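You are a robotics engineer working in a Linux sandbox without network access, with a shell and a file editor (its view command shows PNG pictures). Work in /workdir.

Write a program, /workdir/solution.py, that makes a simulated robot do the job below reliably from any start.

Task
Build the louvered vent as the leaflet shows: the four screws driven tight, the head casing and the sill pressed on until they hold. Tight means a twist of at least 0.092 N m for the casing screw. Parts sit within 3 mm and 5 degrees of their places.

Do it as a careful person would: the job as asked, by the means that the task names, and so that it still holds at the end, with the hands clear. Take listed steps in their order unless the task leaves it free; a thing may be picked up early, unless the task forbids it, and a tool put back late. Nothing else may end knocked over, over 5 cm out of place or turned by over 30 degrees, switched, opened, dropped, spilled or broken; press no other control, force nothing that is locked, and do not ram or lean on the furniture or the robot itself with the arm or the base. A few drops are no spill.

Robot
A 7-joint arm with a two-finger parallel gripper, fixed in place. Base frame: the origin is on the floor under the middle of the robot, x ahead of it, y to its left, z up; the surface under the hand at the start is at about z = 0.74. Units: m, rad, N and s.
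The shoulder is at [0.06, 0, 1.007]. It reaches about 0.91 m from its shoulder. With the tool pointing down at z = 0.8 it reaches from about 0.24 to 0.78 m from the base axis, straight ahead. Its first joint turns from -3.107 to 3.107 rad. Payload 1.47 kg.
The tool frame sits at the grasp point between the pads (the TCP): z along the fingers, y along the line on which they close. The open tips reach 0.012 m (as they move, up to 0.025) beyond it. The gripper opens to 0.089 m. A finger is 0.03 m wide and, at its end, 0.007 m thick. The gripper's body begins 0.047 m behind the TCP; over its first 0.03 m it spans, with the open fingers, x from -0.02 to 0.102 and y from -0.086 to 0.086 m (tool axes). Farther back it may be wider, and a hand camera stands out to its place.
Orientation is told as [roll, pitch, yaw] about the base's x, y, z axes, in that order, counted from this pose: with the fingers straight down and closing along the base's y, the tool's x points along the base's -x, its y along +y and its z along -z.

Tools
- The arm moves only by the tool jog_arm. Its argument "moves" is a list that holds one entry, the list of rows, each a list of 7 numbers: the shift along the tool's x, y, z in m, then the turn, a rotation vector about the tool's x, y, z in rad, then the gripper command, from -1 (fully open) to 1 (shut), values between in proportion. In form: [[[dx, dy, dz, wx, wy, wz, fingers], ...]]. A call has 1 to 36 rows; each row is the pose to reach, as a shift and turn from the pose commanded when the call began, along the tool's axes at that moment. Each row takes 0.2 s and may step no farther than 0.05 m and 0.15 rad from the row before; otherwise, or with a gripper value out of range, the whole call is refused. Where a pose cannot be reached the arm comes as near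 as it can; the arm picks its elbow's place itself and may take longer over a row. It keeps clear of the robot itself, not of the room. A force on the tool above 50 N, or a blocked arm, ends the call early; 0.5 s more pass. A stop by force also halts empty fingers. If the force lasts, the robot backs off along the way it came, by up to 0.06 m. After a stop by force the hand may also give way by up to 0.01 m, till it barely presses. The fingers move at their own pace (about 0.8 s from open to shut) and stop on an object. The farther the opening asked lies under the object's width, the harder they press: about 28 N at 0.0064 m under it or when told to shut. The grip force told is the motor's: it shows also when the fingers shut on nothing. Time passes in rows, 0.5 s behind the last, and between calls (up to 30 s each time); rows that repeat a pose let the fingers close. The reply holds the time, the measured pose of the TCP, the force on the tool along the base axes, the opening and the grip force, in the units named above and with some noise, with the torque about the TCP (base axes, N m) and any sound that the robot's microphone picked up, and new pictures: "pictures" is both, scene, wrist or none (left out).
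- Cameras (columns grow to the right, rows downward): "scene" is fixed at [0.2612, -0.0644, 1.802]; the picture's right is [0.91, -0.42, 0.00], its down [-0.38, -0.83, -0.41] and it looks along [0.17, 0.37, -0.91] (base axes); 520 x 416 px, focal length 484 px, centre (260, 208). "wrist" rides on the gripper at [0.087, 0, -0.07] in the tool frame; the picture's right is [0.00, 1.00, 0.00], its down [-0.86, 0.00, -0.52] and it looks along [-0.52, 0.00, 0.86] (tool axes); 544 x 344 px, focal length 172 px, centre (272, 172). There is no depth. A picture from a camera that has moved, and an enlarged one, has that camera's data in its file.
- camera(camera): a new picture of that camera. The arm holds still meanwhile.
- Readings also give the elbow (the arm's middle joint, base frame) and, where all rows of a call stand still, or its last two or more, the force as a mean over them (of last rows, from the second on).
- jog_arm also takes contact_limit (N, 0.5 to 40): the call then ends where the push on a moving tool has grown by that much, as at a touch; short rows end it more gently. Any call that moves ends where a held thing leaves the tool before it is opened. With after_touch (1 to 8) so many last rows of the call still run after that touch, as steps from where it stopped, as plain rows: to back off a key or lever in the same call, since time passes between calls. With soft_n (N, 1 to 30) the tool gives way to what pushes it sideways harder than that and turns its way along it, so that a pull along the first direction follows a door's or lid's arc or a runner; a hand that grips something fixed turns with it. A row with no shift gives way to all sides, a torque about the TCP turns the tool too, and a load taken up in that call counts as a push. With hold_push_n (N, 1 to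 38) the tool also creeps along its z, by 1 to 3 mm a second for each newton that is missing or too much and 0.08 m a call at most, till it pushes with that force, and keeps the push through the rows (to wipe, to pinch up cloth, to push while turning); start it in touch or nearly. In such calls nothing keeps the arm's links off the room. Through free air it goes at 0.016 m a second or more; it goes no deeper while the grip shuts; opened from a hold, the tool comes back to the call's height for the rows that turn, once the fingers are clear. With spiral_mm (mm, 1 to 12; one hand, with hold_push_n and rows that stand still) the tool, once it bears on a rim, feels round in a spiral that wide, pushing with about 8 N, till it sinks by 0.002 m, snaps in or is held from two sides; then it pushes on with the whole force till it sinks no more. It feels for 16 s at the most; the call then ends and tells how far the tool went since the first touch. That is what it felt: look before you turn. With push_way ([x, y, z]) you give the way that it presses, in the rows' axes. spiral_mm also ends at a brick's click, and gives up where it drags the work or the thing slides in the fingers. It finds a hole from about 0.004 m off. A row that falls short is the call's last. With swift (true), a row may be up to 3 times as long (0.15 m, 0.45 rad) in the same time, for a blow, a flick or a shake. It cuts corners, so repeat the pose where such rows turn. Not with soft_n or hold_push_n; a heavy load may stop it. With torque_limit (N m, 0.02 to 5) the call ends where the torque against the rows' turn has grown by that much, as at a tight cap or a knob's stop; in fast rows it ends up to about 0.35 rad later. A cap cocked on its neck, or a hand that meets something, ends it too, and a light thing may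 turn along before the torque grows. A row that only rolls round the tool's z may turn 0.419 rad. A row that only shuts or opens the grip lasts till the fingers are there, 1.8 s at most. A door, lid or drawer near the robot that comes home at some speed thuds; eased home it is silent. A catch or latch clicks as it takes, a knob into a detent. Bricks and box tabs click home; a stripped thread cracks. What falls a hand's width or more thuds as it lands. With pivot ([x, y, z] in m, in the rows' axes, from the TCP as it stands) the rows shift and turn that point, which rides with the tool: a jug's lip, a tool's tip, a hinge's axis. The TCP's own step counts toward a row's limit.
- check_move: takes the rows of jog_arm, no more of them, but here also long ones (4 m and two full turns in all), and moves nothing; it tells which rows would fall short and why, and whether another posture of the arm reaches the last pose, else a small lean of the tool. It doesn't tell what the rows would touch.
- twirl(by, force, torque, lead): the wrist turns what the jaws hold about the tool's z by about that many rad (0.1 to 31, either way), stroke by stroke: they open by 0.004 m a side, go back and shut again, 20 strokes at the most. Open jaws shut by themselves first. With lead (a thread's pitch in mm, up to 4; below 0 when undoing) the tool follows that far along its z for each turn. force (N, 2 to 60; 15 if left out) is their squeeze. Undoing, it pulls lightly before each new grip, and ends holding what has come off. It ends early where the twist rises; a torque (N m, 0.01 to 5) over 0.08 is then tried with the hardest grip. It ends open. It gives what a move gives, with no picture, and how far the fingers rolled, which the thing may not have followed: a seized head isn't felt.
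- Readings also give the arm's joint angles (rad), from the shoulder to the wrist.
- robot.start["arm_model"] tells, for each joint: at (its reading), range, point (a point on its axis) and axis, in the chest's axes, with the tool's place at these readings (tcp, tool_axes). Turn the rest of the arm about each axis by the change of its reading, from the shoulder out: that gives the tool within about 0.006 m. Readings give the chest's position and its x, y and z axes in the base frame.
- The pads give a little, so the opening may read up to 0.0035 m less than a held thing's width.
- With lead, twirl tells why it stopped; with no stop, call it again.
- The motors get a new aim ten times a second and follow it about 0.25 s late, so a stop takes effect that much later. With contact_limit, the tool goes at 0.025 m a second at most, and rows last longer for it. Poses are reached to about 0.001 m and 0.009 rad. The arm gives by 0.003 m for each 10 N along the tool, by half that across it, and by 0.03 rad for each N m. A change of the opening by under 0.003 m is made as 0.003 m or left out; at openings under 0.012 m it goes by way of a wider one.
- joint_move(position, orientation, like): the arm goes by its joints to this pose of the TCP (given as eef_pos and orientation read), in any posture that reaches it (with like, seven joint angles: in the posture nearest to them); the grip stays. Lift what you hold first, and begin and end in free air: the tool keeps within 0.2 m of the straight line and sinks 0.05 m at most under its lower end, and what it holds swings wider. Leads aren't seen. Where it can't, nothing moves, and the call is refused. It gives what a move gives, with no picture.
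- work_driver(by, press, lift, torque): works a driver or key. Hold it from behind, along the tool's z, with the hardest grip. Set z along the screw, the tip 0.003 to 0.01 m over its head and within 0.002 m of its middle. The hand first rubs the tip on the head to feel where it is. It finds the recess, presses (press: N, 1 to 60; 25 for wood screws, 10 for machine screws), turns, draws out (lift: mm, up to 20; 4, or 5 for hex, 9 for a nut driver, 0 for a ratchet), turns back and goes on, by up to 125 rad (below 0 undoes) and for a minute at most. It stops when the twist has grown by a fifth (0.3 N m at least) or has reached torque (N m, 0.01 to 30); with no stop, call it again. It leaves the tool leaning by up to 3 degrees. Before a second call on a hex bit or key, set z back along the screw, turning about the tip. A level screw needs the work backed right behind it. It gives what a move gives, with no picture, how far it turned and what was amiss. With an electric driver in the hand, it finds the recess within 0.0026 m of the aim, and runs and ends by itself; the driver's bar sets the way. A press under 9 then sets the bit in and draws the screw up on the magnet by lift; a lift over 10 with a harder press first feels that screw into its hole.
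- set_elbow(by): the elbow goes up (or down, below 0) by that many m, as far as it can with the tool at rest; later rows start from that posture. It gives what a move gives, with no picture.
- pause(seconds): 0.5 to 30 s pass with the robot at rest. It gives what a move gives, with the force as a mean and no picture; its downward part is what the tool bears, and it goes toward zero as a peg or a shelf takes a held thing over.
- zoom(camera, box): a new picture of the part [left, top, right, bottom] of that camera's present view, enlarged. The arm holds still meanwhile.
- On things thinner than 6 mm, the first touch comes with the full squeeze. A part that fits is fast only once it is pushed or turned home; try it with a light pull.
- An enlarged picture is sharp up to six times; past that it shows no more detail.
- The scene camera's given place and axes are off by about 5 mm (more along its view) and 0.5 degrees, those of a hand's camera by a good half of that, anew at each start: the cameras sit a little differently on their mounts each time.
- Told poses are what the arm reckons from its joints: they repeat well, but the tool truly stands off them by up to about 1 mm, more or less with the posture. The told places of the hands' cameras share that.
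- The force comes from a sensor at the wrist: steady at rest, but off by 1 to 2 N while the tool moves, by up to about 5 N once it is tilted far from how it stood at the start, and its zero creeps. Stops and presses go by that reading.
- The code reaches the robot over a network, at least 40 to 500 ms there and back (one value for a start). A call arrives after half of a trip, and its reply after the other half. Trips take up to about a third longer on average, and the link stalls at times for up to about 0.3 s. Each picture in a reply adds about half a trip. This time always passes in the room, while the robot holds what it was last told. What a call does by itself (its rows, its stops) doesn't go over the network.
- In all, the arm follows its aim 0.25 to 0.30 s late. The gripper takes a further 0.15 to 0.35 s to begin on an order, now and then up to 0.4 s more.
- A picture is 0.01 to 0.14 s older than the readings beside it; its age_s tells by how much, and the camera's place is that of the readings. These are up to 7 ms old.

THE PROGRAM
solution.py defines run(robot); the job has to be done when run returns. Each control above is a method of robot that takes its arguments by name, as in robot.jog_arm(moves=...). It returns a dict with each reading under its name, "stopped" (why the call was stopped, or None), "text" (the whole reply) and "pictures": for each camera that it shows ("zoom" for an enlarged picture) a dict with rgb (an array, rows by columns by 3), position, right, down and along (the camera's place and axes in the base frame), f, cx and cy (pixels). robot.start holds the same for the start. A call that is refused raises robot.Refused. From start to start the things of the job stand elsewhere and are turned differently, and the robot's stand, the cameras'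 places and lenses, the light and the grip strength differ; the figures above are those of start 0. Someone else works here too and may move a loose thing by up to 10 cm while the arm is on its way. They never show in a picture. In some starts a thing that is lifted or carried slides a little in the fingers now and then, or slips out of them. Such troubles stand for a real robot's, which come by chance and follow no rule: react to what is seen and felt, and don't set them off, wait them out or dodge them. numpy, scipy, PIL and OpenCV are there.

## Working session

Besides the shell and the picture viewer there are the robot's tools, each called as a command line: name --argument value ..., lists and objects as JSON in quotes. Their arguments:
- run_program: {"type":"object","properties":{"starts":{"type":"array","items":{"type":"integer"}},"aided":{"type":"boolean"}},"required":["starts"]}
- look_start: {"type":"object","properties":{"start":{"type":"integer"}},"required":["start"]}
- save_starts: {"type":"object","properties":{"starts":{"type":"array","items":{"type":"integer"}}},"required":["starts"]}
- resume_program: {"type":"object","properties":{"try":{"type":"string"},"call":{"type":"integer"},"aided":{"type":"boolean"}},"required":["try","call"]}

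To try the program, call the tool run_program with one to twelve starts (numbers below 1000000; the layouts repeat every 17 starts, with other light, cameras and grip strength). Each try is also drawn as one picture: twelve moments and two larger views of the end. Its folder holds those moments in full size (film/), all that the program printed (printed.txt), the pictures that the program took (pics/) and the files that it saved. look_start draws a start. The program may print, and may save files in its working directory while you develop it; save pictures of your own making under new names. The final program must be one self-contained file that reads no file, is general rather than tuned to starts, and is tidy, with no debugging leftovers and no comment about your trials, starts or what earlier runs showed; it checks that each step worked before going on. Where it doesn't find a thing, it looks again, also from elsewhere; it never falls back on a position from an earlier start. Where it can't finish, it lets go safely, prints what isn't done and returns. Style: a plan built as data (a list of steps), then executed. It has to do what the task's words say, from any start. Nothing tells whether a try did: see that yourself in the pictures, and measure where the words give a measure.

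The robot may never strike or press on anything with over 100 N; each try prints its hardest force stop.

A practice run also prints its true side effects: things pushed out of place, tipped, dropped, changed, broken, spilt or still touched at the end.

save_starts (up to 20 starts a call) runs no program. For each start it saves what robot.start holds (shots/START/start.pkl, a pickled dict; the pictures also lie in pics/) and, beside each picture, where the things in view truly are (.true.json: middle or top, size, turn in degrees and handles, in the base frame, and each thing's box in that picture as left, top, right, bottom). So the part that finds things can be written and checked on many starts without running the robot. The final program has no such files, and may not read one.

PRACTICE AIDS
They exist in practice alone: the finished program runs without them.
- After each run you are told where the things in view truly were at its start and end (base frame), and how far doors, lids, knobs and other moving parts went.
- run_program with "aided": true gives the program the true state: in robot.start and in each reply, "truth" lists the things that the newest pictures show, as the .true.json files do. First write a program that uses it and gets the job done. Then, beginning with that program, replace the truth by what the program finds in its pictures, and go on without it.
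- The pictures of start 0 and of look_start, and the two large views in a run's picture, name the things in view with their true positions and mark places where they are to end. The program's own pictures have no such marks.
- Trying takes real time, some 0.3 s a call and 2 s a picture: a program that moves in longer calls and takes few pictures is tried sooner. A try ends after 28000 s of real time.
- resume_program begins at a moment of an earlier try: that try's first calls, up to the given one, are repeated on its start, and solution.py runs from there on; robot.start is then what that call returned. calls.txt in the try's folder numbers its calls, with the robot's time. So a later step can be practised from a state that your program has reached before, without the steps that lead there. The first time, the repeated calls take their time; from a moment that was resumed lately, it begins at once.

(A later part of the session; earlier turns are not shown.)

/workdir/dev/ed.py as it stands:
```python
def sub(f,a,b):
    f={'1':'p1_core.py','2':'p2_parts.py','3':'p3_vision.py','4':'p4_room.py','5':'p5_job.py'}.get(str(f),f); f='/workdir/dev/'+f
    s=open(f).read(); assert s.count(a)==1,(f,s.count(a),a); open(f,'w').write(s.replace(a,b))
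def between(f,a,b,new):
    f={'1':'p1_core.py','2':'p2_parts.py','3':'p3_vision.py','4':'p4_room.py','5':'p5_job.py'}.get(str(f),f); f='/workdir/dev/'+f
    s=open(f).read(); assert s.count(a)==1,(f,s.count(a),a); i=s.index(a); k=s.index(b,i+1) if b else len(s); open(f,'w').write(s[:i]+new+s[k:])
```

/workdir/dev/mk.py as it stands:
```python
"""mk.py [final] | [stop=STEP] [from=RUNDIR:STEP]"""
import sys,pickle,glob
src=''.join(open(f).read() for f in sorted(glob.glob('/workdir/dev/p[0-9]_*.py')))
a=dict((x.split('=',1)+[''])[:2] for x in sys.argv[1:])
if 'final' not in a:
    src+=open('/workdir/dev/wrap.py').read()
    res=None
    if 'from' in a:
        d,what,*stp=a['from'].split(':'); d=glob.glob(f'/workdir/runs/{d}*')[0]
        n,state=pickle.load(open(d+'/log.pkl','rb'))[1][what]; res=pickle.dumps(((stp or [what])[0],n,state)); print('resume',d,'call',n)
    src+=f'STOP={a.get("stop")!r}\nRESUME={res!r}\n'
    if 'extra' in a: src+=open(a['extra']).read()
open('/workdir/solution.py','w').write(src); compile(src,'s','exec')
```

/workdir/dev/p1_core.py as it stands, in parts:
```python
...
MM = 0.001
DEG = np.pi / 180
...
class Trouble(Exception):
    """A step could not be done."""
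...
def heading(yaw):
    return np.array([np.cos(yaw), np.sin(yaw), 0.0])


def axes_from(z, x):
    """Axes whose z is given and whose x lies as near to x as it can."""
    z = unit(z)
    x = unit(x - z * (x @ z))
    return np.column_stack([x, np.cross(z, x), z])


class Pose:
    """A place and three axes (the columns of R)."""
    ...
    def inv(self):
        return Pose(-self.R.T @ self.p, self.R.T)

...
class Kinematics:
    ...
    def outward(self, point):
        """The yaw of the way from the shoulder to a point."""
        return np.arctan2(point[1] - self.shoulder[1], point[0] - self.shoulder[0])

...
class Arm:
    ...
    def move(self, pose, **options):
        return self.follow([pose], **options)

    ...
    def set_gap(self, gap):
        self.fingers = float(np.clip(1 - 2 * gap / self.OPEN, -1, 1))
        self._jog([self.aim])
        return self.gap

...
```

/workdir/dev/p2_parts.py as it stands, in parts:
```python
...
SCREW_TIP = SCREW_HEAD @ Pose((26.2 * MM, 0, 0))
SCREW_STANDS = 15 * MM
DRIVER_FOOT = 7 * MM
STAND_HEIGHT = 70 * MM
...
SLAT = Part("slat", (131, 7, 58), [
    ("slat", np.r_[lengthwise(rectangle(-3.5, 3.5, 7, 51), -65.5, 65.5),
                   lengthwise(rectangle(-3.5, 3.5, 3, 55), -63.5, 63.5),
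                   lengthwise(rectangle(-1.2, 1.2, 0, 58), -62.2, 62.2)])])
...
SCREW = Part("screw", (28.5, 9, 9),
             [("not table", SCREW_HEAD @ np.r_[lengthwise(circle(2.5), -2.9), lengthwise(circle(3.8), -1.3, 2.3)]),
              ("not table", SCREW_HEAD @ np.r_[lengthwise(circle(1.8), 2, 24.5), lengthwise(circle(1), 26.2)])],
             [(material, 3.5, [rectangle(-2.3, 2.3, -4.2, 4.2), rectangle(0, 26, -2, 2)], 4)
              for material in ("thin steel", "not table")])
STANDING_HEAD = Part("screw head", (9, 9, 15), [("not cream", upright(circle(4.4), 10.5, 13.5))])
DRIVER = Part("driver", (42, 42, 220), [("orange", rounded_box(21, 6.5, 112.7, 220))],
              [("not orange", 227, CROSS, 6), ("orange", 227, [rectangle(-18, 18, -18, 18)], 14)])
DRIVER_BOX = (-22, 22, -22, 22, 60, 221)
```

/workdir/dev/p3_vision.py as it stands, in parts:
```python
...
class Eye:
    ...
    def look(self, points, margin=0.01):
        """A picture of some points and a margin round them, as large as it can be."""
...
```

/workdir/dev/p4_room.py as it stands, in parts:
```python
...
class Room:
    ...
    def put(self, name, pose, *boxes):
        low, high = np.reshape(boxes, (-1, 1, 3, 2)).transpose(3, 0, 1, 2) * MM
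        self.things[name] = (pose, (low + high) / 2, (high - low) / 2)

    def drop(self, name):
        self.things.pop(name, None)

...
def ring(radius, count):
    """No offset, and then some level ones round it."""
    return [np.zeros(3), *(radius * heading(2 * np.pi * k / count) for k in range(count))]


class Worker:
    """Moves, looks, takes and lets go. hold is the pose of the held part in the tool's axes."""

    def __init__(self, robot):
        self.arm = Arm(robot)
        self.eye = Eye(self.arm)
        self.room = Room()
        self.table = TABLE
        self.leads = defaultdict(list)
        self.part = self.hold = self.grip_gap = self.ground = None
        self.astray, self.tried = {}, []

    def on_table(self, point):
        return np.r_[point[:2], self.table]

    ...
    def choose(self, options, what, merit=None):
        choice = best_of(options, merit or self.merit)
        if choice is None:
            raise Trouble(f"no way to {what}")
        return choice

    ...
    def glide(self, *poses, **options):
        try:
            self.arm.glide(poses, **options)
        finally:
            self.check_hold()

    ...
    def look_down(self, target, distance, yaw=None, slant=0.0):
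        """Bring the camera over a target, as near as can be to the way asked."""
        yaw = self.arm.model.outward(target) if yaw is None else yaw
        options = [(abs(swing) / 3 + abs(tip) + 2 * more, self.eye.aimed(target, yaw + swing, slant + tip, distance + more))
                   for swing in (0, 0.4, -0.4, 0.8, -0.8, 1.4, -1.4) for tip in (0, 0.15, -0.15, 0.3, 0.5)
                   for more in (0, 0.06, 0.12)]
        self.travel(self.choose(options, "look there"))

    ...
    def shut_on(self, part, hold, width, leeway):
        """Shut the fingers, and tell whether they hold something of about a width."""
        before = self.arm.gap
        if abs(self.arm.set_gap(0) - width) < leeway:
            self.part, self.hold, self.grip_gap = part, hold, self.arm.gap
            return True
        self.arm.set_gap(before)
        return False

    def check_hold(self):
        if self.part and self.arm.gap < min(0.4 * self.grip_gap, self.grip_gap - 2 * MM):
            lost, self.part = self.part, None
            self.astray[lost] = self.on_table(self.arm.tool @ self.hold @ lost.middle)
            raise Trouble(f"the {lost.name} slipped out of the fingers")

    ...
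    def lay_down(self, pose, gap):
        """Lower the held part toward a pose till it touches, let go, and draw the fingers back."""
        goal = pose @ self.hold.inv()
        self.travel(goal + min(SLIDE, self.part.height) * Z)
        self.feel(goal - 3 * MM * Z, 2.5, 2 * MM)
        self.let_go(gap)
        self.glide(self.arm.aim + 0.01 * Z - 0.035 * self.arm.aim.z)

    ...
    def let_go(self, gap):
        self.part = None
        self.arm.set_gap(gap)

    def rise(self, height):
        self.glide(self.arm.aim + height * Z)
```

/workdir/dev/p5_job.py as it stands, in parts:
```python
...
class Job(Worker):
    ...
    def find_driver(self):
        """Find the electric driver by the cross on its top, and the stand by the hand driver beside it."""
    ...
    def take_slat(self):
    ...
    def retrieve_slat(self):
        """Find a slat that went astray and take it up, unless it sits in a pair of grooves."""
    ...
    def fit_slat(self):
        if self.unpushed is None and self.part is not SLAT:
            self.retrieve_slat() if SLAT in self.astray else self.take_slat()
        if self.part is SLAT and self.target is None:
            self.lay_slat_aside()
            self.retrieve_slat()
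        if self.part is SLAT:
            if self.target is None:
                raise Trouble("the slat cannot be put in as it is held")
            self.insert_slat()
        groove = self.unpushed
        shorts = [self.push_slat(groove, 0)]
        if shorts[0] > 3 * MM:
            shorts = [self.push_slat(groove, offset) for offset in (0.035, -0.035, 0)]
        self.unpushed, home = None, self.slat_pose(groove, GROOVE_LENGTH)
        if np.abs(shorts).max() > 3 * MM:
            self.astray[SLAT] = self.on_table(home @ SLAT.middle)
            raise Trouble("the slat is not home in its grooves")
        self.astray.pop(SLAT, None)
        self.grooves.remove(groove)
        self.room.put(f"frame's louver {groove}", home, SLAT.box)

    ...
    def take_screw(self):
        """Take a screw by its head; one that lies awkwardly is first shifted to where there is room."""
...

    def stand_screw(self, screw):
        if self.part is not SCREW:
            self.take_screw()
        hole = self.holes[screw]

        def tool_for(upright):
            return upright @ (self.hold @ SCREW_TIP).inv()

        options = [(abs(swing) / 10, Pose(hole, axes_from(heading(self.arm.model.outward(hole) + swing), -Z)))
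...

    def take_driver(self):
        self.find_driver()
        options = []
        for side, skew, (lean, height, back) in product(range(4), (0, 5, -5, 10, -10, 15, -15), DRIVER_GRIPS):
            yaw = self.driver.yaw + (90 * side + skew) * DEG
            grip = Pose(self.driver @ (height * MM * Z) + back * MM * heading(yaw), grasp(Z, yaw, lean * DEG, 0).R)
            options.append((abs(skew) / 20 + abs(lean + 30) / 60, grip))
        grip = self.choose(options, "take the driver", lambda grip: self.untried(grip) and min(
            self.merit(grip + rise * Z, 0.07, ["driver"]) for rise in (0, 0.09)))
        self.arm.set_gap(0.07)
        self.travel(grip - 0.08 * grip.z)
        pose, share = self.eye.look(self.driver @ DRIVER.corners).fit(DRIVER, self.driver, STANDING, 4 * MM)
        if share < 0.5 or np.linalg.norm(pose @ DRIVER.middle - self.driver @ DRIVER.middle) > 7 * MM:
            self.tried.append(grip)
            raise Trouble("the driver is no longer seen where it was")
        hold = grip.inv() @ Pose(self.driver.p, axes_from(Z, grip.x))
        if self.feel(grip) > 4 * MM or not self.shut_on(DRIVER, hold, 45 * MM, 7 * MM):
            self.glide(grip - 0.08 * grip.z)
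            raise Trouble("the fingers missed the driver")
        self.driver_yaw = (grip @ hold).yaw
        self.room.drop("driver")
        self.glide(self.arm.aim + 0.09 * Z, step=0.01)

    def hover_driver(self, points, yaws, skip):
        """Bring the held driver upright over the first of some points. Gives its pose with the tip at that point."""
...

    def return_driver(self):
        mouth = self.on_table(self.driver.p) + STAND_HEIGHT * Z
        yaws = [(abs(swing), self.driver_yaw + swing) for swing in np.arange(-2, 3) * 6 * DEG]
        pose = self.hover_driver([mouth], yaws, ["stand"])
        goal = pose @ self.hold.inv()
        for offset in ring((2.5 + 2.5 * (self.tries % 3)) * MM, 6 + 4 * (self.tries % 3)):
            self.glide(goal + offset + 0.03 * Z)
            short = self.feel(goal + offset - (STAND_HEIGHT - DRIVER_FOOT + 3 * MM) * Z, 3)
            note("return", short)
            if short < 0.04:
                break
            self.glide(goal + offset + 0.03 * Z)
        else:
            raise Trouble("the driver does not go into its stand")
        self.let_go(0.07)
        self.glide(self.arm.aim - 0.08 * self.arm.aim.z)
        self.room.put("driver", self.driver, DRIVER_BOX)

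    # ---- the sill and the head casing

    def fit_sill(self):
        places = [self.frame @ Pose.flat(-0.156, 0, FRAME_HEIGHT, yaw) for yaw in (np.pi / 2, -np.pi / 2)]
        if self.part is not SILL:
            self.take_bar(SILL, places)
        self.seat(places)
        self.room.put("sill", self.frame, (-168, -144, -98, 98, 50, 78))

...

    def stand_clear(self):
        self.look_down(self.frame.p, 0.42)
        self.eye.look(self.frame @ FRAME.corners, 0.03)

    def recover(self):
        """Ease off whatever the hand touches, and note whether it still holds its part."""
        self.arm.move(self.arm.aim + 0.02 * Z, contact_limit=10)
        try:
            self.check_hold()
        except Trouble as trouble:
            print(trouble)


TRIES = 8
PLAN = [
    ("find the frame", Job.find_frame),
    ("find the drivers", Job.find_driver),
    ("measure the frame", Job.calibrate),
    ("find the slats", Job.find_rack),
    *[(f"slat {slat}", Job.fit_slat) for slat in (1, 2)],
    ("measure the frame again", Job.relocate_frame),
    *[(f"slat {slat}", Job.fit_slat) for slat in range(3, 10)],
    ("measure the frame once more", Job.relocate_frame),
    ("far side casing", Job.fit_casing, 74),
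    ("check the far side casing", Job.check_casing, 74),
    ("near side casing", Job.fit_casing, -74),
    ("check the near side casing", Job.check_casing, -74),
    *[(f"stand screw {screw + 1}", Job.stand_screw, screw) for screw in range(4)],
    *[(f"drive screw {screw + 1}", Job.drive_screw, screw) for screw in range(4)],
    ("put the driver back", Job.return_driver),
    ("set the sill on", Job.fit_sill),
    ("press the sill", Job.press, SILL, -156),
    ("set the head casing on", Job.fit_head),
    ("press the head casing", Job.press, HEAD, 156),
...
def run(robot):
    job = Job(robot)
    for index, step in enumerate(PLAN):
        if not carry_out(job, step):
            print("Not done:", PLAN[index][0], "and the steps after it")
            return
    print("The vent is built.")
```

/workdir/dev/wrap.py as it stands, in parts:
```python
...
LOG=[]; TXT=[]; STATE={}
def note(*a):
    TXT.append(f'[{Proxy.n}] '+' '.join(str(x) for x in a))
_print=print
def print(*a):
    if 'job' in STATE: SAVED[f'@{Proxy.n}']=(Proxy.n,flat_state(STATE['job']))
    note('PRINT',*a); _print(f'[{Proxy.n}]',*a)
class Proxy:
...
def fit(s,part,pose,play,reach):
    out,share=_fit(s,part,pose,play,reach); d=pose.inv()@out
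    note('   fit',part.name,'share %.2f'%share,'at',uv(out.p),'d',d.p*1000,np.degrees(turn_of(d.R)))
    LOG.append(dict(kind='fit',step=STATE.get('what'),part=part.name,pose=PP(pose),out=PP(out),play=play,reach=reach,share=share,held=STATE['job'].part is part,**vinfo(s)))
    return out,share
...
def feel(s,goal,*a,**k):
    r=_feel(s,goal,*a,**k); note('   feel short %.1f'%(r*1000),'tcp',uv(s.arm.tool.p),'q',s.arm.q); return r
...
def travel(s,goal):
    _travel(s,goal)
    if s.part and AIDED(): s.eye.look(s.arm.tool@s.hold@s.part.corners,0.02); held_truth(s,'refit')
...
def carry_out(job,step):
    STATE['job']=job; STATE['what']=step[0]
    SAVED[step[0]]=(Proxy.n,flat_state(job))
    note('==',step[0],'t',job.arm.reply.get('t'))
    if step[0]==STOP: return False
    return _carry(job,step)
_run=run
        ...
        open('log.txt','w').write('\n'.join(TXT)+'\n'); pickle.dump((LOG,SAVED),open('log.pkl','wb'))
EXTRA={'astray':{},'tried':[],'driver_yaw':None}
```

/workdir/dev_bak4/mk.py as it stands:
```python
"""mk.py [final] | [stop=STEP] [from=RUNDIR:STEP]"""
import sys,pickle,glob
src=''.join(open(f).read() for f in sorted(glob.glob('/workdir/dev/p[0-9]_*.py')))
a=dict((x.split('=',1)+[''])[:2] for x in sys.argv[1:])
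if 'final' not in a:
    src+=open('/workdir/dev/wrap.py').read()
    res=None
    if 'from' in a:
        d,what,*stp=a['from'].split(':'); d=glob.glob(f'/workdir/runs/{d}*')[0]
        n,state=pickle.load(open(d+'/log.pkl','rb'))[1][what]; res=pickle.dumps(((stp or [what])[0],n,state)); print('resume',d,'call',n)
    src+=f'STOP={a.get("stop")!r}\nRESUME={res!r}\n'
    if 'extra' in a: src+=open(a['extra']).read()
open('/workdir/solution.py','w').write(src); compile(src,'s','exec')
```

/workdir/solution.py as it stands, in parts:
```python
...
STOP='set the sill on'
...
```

```bash
cd /workdir/dev; for p in 033_start1:330 033_start1:398 033_start7:123 053_start1:212 058_start32:378 061_start34:248 061_start34:600 061_start38:74 061_start38:668 061_start40:572 061_start46:421 061_start46:586; do r=${p%:*}; n=${p#*:}; f=/workdir/runs/$r/log.txt; echo "## $p"; awk -v N=$n '/shut /{s=$0} /feel short/{if(!done) fl=$0} $0 ~ "^\\["N"\\]" {if(!done){print fl; print s; done=1}; print}' $f | sed -E "s/ +/ /g; s/q \[.*off//; s/ q \[.*//; s/np.float64//g; s/\| orient.*//; s/(\.[0-9][0-9][0-9])[0-9]+/\1/g; s/the commanded pose is now the measured one//g; s/the held thing left the tool//" | grep -v PRINT | cut -c1-150 | head -3; done
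```

```text
## 033_start1:330
[325] feel short 3.8 tcp [ 191.9 -243.1 28.9]
[328] TRUTH shut screw d(tool) [0.4 0.1 1.8] tilt 84 exp 0 dyaw -27 gap 9.0
[330] jog_arm {} stop: stopped in row 17: ;  ['heard: thud'] F [-0.6, 0.1, -1.0] M [0.06, -0.1, -0.01] gap 0.0 z 1.121
## 033_start1:398
[393] feel short 3.3 tcp [ 481.5 -137.2 25.3]
[396] TRUTH shut screw d(tool) [ 0. -0.2 1.3] tilt 84 exp 0 dyaw -17 gap 9.0
[398] jog_arm {} stop: stopped in row 12: ;  ['heard: thud'] F [-0.5, 0.3, -0.8] M [-0.01, -0.08, 0.0] gap 0.0 z 0.925
## 033_start7:123
[120] feel short -0.3 tcp [-288.4 -61.7 71.8]
[122] TRUTH shut slat d(tool) [-1. -0.7 0.6] tilt 1 exp 0 dyaw -1 gap 7.3
[123] jog_arm {} stop: stopped in row 2: ;  [] F [0.1, -0.6, 0.1] M [0.07, 0.0, -0.04] gap 0.0 z 0.886
## 053_start1:212
[209] feel short 0.1 tcp [-295.3 -175.5 61.7]
[211] TRUTH shut slat d(tool) [-2. 0. -0.2] tilt 0 exp 0 dyaw -0 gap 7.0
[212] jog_arm {} stop: stopped in row 2: ;  [] F [-0.5, -0.1, -0.8] M [0.04, -0.06, 0.0] gap 0.0 z 0.883
## 058_start32:378
[374] feel short 3.6 tcp [486.6 -69.5 26.8]
[376] shut screw True 8.8 tool z [ -1. 82. -57.]
[378] jog_arm {} stop: stopped in row 17: ;  [] F [0.3, -0.1, -0.2] M [0.01, 0.07, 0.02] gap 0.0 z 0.865
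## 061_start34:248
[246] feel short -0.9 tcp [ -18.9 -229.9 24.1]
[247] shut side casing True 32.0 tool z [ 0. 0. -100.]
[248] jog_arm {} stop: stopped in row 2: ;  [] F [-0.4, 0.2, 0.1] M [-0.02, -0.03, 0.0] gap 0.0 z 0.824
## 061_start34:600
[598] feel short 0.4 tcp [ 252.9 -104.6 26.6]
[599] shut head casing True 41.2 tool z [ -0. -0. -100.]
[600] jog_arm {} stop: stopped in row 2: ;  [] F [-0.3, 0.4, -0.3] M [-0.09, -0.03, -0.03] gap 0.0 z 0.826
## 061_start38:74
[72] feel short -0.5 tcp [-296.8 18.9 61.1]
[73] shut slat True 7.2 tool z [-18. -0. -98.]
[74] jog_arm {} stop: stopped in row 2: ;  [] F [0.3, -0.3, 0.2] M [0.03, 0.05, 0.02] gap 0.0 z 0.882
## 061_start38:668
[665] feel short 0.3 tcp [ 350.6 -100.9 34.8]
[666] shut sill True 22.8 tool z [ 0. 0. -100.]
[668] jog_arm {} stop: stopped in row 7: ;  ['heard: thud'] F [-0.7, -0.1, 0.3] M [0.03, -0.1, 0.02] gap 0.0 z 1.037
## 061_start40:572
[569] feel short 0.0 tcp [ 274.8 -107.7 26.2]
[570] shut head casing True 41.3 tool z [ -0. -0. -100.]
[572] jog_arm {} stop: stopped in row 5: ;  [] F [-0.8, 0.0, -0.2] M [0.04, -0.1, -0.01] gap 0.0 z 0.865
## 061_start46:421
[417] feel short 3.1 tcp [ 388.7 -211.2 25.1]
[419] shut screw True 9.2 tool z [ 0. 0. -100.]
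[421] jog_arm {} stop: stopped in row 12: ;  [] F [0.1, 0.6, 0.1] M [-0.09, 0.04, -0.03] gap 0.0 z 0.815
## 061_start46:586
[584] feel short -0.4 tcp [ 331.1 -115.5 34.2]
[585] shut sill True 22.8 tool z [ -0. -0. -100.]
[586] jog_arm {} stop: stopped in row 2: ;  [] F [0.6, 0.3, 0.1] M [-0.01, 0.12, -0.02] gap 0.0 z 0.834
```

```bash
cd /workdir/dev; sed -n '/== stand screw 1/,$p' /workdir/runs/061_start50/log.txt | grep -vE "UNWIND|search|contact_limit" | sed -E "s/ +/ /g; s/ q \[.*off//; s/ q \[.*//; s/np.float64//g; s/\| orient.*//; s/(\.[0-9][0-9][0-9])[0-9]+/\1/g; s/ d \[.*//; s/\[ /[/g" | cut -c1-110 | head -110
```

```text
[255] == stand screw 1 t 502.0
[265] fit screw share 0.95 at [175.1 -224.3 0. ]
[265] fit screw share 0.44 at [198.1 -220. 0. ]
[266] PINCH 0.02 0.0 54.999
[269] fit screw share 0.64 at [174.5 -223.9 0. ]
[271] feel short 3.9 tcp [164.2 -226.5 27.1]
[273] shut screw True 8.7 tool z [81. 12. -57.]
[277] feel short -1.0 tcp [-84.1 65.4 93.8]
[283] fit screw head share 0.76 at [-105. 73.8 63. ]
[283] == stand screw 2 t 549.2
[286] fit screw share 1.00 at [128.7 -112. 0. ]
[286] fit screw share 0.50 at [150.2 -103.5 0. ]
[287] SWEEP [-115.9 -31.1 0. ] [0. 0. -1.] 0.821
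[291] feel short 2.7 tcp [165.2 -118.1 24.7]
[293] feel short 0.2 tcp [49.2 -148.7 24.8]
[298] fit screw share 0.91 at [117.7 -110.4 0. ]
[298] fit screw share 0.41 at [141. -109.1 0. ]
[299] SWEEP [48.3 -12.9 0. ] [-0.2 0.1 -1. ] 0.950
[302] feel short 2.0 tcp [107.9 -122.8 24.9]
[304] feel short -0.0 tcp [155.9 -135.6 26.3]
[308] fit screw share 1.00 at [149.3 -113.5 0. ]
[308] fit screw share 0.49 at [169. -101.3 0. ]
[309] SWEEP [-115.9 -31.1 0. ] [0. 0. -1.] 0.420
[312] feel short 2.6 tcp [184.9 -110.5 24.6]
[314] feel short -0.7 tcp [68.1 -141.6 25.5]
[319] fit screw share 0.98 at [84.6 -115.8 0. ]
[319] fit screw share 0.52 at [107.4 -114.8 0. ]
[320] SWEEP [-120. 0. 0.] [0. 0. -1.] 0.192
[323] feel short 2.7 tcp [120. -116. 24.7]
[325] feel short 104.7 tcp [104.8 -115. 26. ]
[329] fit screw share 0.97 at [72.8 -111.2 0. ]
[329] fit screw share 0.44 at [96. -112.6 0. ]
[330] SWEEP [77.3 -20.7 0. ] [-0.2 0.1 -1. ] 1.0
[337] feel short 2.0 tcp [63.2 -123.3 24.9]
[339] feel short -0.3 tcp [140.4 -145. 26. ]
[340] PRINT stand screw 2: the screw does not come to lie where it can be taken
[344] fit screw share 0.90 at [101.8 -113.5 0. ]
[344] fit screw share 0.58 at [121.3 -101.5 0. ]
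[345] SWEEP [-115.9 -31.1 0. ] [0.2 0.1 -1. ] 0.948
[348] feel short 1.8 tcp [113.7 -125.5 24.7]
[350] feel short -0.5 tcp [-2.6 -157. 25.5]
[354] fit screw share 0.96 at [86. -112.6 0. ]
[354] fit screw share 0.40 at [109.4 -111.1 0. ]
[355] SWEEP [-48.3 -12.9 0. ] [0. 0. -1.] 0.910
[359] feel short 2.6 tcp [124.6 -119.8 24.6]
[361] feel short 0.9 tcp [77.1 -132.5 27. ]
[366] fit screw share 1.00 at [46.3 -113.7 0. ]
[366] fit screw share 0.51 at [66.5 -124.5 0. ]
[367] PINCH 0.028 -25.0 54.999
[370] fit screw share 0.83 at [45.6 -113.4 0. ]
[372] feel short 9.9 tcp [56.5 -123.4 33.1]
[374] PRINT stand screw 2: the fingers missed the screw
[378] fit screw share 1.00 at [45.9 -113.5 0. ]
[378] fit screw share 0.56 at [66.3 -124.2 0. ]
[379] SWEEP [-115.9 -31.1 0. ] [0. 0. -1.] 0.646
[382] feel short 2.5 tcp [80.2 -123.3 24.5]
[384] feel short 82.5 tcp [43.8 -132.8 26.5]
[388] fit screw share 1.00 at [23.7 -113.6 0. ]
[388] fit screw share 0.50 at [35.1 -133.6 0. ]
[389] PINCH 0.028 -25.0 0.0
[392] fit screw share 1.00 at [23.2 -112.4 0. ]
[394] feel short 3.5 tcp [26.3 -126.5 25.4]
[396] shut screw True 9.1 tool z [0. 0. -100.]
[399] feel short 3.4 tcp [-12.7 -177.6 26.4]
[404] fit screw share 1.00 at [1.9 -176.8 0. ]
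[404] fit screw share 0.46 at [-20.9 -180.5 0. ]
[405] PINCH 0.02 0.0 54.999
[408] fit screw share 0.98 at [2.8 -176.7 0. ]
[410] feel short 4.0 tcp [12.5 -174.6 27.2]
[412] shut screw True 8.7 tool z [-81. -14. -57.]
[417] feel short 0.0 tcp [121.5 61.3 95.2]
[423] fit screw head share 0.87 at [105. 74. 63.]
[423] == stand screw 3 t 874.0
[428] fit screw share 0.92 at [191.3 -2.5 0. ]
[428] fit screw share 0.49 at [212. -12.6 0. ]
[431] PINCH 0.028 25.0 0.0
[434] fit screw share 0.73 at [190.5 -1.8 0. ]
[436] feel short 3.1 tcp [205. -3.8 25. ]
[438] shut screw True 4.0 tool z [-0. 0. -100.]
[441] feel short 3.0 tcp [114.2 -189.9 24.9]
[446] fit screw share 1.00 at [95.3 -190.2 0. ]
[446] fit screw share 0.50 at [118.5 -190.2 0. ]
[447] PINCH 0.02 0.0 54.999
[450] fit screw share 0.86 at [94.7 -189.6 0. ]
[452] feel short 3.9 tcp [84.2 -189.5 27.1]
[454] shut screw True 8.7 tool z [82. -1. -57.]
[458] feel short 7.0 tcp [-108. -53.3 101.9]
[461] feel short 6.9 tcp [-108.5 -54.4 101.8]
[464] feel short 0.2 tcp [-108.3 -51.7 95.1]
[466] FOLLOW fell short ((0.008), (0.006)) t: 941.2 | eef_pos: [0.393, 0.480, 0.862] 
[466] PRINT stand screw 3: the arm was stopped on its way: fell short
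[473] fit screw share 1.00 at [448. -145.9 0. ]
[473] fit screw share 0.45 at [445.1 -122.9 0. ]
[474] PINCH 0.015 0.0 0.0
[477] fit screw share 0.94 at [447.9 -146.4 0. ]
[479] feel short 3.3 tcp [449. -146. 25.2]
[481] shut screw True 8.7 tool z [0. 0. -100.]
[484] feel short 3.2 tcp [468.9 -166.3 25.3]
[489] fit screw share 1.00 at [468.9 -166.6 0. ]
[489] fit screw share 0.48 at [466.3 -143.6 0. ]
[490] PINCH 0.02 0.0 54.999
[496] fit screw share 0.63 at [469.2 -166.3 0. ]
[498] feel short 3.8 tcp [470. -176.4 27. ]
[500] shut screw True 8.7 tool z [-9. 82. -57.]
[504] feel short 19.3 tcp [-108.2 -52.9 113.7]
[507] feel short 18.5 tcp [-108.3 -54.5 112.9]
[510] feel short 18.5 tcp [-108.8 -53.2 112.9]
[513] feel short 18.6 tcp [-108.1 -53.2 113. ]
[516] feel short 18.5 tcp [-108.7 -53.2 112.9]
[519] feel short 18.5 tcp [-108. -53.7 112.9]
```

```bash
cd /workdir/dev; for s in 34 43 46 39 40 45 49; do grep -vE "UNWIND|search|contact_limit" /workdir/runs/061_start$s/log.txt | grep -B5 "fingers missed\|no longer seen" | sed -E "s/ +/ /g; s/ q \[.*off//; s/ q \[.*//; s/np.float64//g; s/\| orient.*//; s/(\.[0-9][0-9][0-9])[0-9]+/\1/g; s/ d \[.*//; s/\[ /[/g" | grep -E "PINCH|feel|shut|PRINT" | cut -c1-100 | sed "s/^/$s /"; done | head -50; grep -c PRINT /workdir/runs/061_*/log.txt | sed 's/.*start//'| tr '\n' ' '
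```

```text
34 [296] PINCH 0.02 0.0 54.999
34 [303] feel short 4.0 tcp [172.5 -171.8 27.3]
34 [306] shut screw False 20.0 tool z [82. -1. -57.]
34 [307] PRINT stand screw 1: the fingers missed the screw
43 [275] PINCH 0.02 0.0 0.0
43 [280] feel short 3.5 tcp [186.4 -170.9 25.4]
43 [283] shut screw False 19.9 tool z [0. 0. -100.]
43 [284] PRINT stand screw 1: the fingers missed the screw
46 [338] PINCH 0.028 25.0 40.000
46 [343] feel short 3.8 tcp [203.7 -99.5 29. ]
46 [346] shut screw False 27.9 tool z [-7. 64. -76.]
46 [347] PRINT stand screw 2: the fingers missed the screw
46 [427] PINCH 0.015 0.0 0.0
46 [432] feel short 3.4 tcp [367.3 -199. 25.4]
46 [435] shut screw False 15.0 tool z [0. 1. -100.]
46 [436] PRINT stand screw 4: the fingers missed the screw
40 [396] feel short 3.1 tcp [413.4 26.4 25.1]
40 [402] PINCH 0.02 0.0 54.999
40 [410] PRINT stand screw 4: the screw is no longer seen where it was
49 [252] feel short 4.0 tcp [12.6 -125.9 33. ]
49 [253] PRINT near side casing: the fingers missed the side casing
34/log.txt:4 36/log.txt:13 37/log.txt:3 38/log.txt:15 39/log.txt:1 40/log.txt:3 42/log.txt:5 43/log.txt:5 45/log.txt:1 46/log.txt:5 49/log.txt:2 50/log.txt:13 
```

```bash
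cd /workdir/dev; cat > e_.py <<'E'
from ed import *
between(5,"    def stand_screw(self, screw):","    def take_driver(self):",'''    def insert_screw(self, screw):
        """Lower the held screw into a hole, feeling round for it, and let go."""
        hole = self.holes[screw]

        def tool_for(upright):
            return upright @ (self.hold @ SCREW_TIP).inv()

        def merit(upright):
            tool = tool_for(upright)
            return min(self.merit(pose, 0.02, ["frame"]) for pose in (tool, tool + 0.025 * Z, tool - 0.04 * tool.z))

        options = [(abs(swing) / 10, Pose(hole, axes_from(heading(self.arm.model.outward(hole) + swing), -Z)))
                   for swing in np.arange(-6, 6) * np.pi / 6]
        upright = self.choose(options, "stand the screw", merit)
        self.travel(tool_for(upright) + 0.025 * Z)
        grid = sorted(product(range(-3, 4), range(-1, 2)), key=lambda cell: np.hypot(cell[0], 1.7 * cell[1]))
        for along, across in grid:
            goal = tool_for(upright) + 1.2 * MM * (along * upright.z + across * upright.y)
            self.glide(goal + 4 * MM * Z)
            if self.feel(goal - 7 * MM * Z, 2.5, MM) < 3 * MM:
                self.heads[screw] = hole
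                self.let_go(0.02)
                self.arm.move(self.arm.aim - 0.04 * self.arm.aim.z)
                return self.room.put(f"screw {screw}", Pose(hole), (-5, 5, -5, 5, 0, 16))
            self.glide(self.arm.aim + (goal.p[2] + 4 * MM - self.arm.aim.p[2]) * Z)
        self.rise(0.03)
        raise Trouble("the screw does not go into its hole")

    def stand_screw(self, screw):
        if screw not in self.heads:
            if self.part is not SCREW:
                self.take_screw()
            self.insert_screw(screw)
        hole = self.holes[screw]
        top = hole + SCREW_STANDS * Z
        for swing, slant, least in ((0, 0, 0.6), (1, 0.15, 0.5), (-1, 0.15, 0.4)):
            self.look_down(top, 0.2, self.arm.model.outward(top) + swing, slant)
            head, share = self.eye.look(top).fit(STANDING_HEAD, Pose(hole), (2 * MM, 2 * MM, 0, 0, 0, 0), 2 * MM)
            if share > least:
                self.heads[screw] = head.p
                return
        del self.heads[screw]
        self.room.drop(f"screw {screw}")
        self.astray[SCREW] = self.on_table(hole)
        raise Trouble("the screw does not stand in its hole")

''')
between(5,"    def return_driver(self):","    # ---- the sill and the head casing",'''    def return_driver(self):
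        """Feel the held driver into its stand, and see that it stands there."""
        mouth = self.on_table(self.driver.p) + STAND_HEIGHT * Z
        if self.part is DRIVER:
            yaws = [(abs(swing), self.driver_yaw + swing) for swing in np.arange(-2, 3) * 6 * DEG]
            goal = self.hover_driver([mouth], yaws, ["stand"]) @ self.hold.inv()
            for offset in ring((2.5 + 2.5 * (self.tries % 3)) * MM, 6 + 4 * (self.tries % 3)):
                self.glide(goal + offset + 0.03 * Z)
                if self.feel(goal + offset - (STAND_HEIGHT - DRIVER_FOOT + 3 * MM) * Z, 3) < 0.04:
                    break
                self.glide(goal + offset + 0.03 * Z)
            else:
                raise Trouble("the driver does not go into its stand")
            self.let_go(0.07)
            self.arm.move(self.arm.aim - 0.08 * self.arm.aim.z)
            self.room.put("driver", self.driver, DRIVER_BOX)
        else:
            self.find_driver()

''')
between(5,"    def stand_clear(self):","TRIES = 8",'''    def stand_clear(self):
        self.look_down(self.frame.p, 0.42)

    def put_back(self):
        """Put whatever the hand holds back where it came from."""
        if self.part is DRIVER:
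            self.return_driver()
        elif self.part:
            self.leads[self.part].insert(0, self.on_table(self.source.p))
            self.lay_down(self.source, self.grip_gap + 8 * MM)

    def recover(self):
        """Ease off whatever the hand touches. A part that has failed three times is put back, to be taken anew."""
        try:
            self.arm.move(self.arm.aim + 0.02 * Z, contact_limit=10)
            self.check_hold()
            if self.tries % 3 == 2 and self.part is not SLAT:
                self.put_back()
        except (Trouble, self.arm.robot.Refused) as trouble:
            print(trouble)

    def give_up(self):
        """End with an empty hand that touches nothing."""
        with suppress(Trouble, self.arm.robot.Refused):
            self.put_back()
        with suppress(Trouble, self.arm.robot.Refused):
            if self.part:
                self.feel(self.arm.aim - (self.arm.aim.p[2] - self.table) * Z, 3)
                self.let_go(self.grip_gap + 0.012)
            self.rise(0.05)


''')
sub(5,'''            print("Not done:", PLAN[index][0], "and the steps after it")
''','''            job.give_up()
            print("Not done:", ", ".join(what for what, *_ in PLAN[index:]))
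''')
sub(5,'''        if self.unpushed is None and self.part is not SLAT:
            self.retrieve_slat() if SLAT in self.astray else self.take_slat()
''','''        if self.unpushed is None and self.part is not SLAT:
            if SLAT in self.astray:
                self.retrieve_slat()
            else:
                self.take_slat()
''')
sub(4,"self.part = self.hold = self.grip_gap = self.ground = None","self.part = self.hold = self.source = self.grip_gap = self.ground = None")
sub(4,'''            self.part, self.hold, self.grip_gap = part, hold, self.arm.gap
''','''            self.part, self.hold, self.source, self.grip_gap = part, hold, self.arm.tool @ hold, self.arm.gap
''')
sub(4,'''        self.arm.set_gap(before)
        return False''','''        note("   closed to", self.arm.gap * 1000)
        self.arm.set_gap(before)
        return False''')
sub(4,'''"""Moves, looks, takes and lets go. hold is the pose of the held part in the tool's axes."""''','''"""Moves, looks, takes and lets go.

    hold is the pose of the held part in the tool's axes, and source the pose in which it was taken.
    """''')
sub('wrap.py',"EXTRA={'astray':{},","EXTRA={'source':None,'astray':{},")
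sub('wrap.py',"    if step[0]==STOP: return False\n","    if step[0]==STOP: raise SystemExit\n")
sub('wrap.py',"def print(*a):\n","def print(*a):\n    a=[str(x)[:90] for x in a]\n")
sub('mk.py',"if 'final' not in a:\n","if 'final' in a:\n    import re; src=re.sub(r'(?m)^ *(note\\(|LOG\\.append\\().*\\n','',src)\nelse:\n")
E
python3 e_.py; python3 mk.py; grep -n "SCREW_STANDS =" p2_parts.py
```

```text
95:SCREW_STANDS = 15 * MM
```

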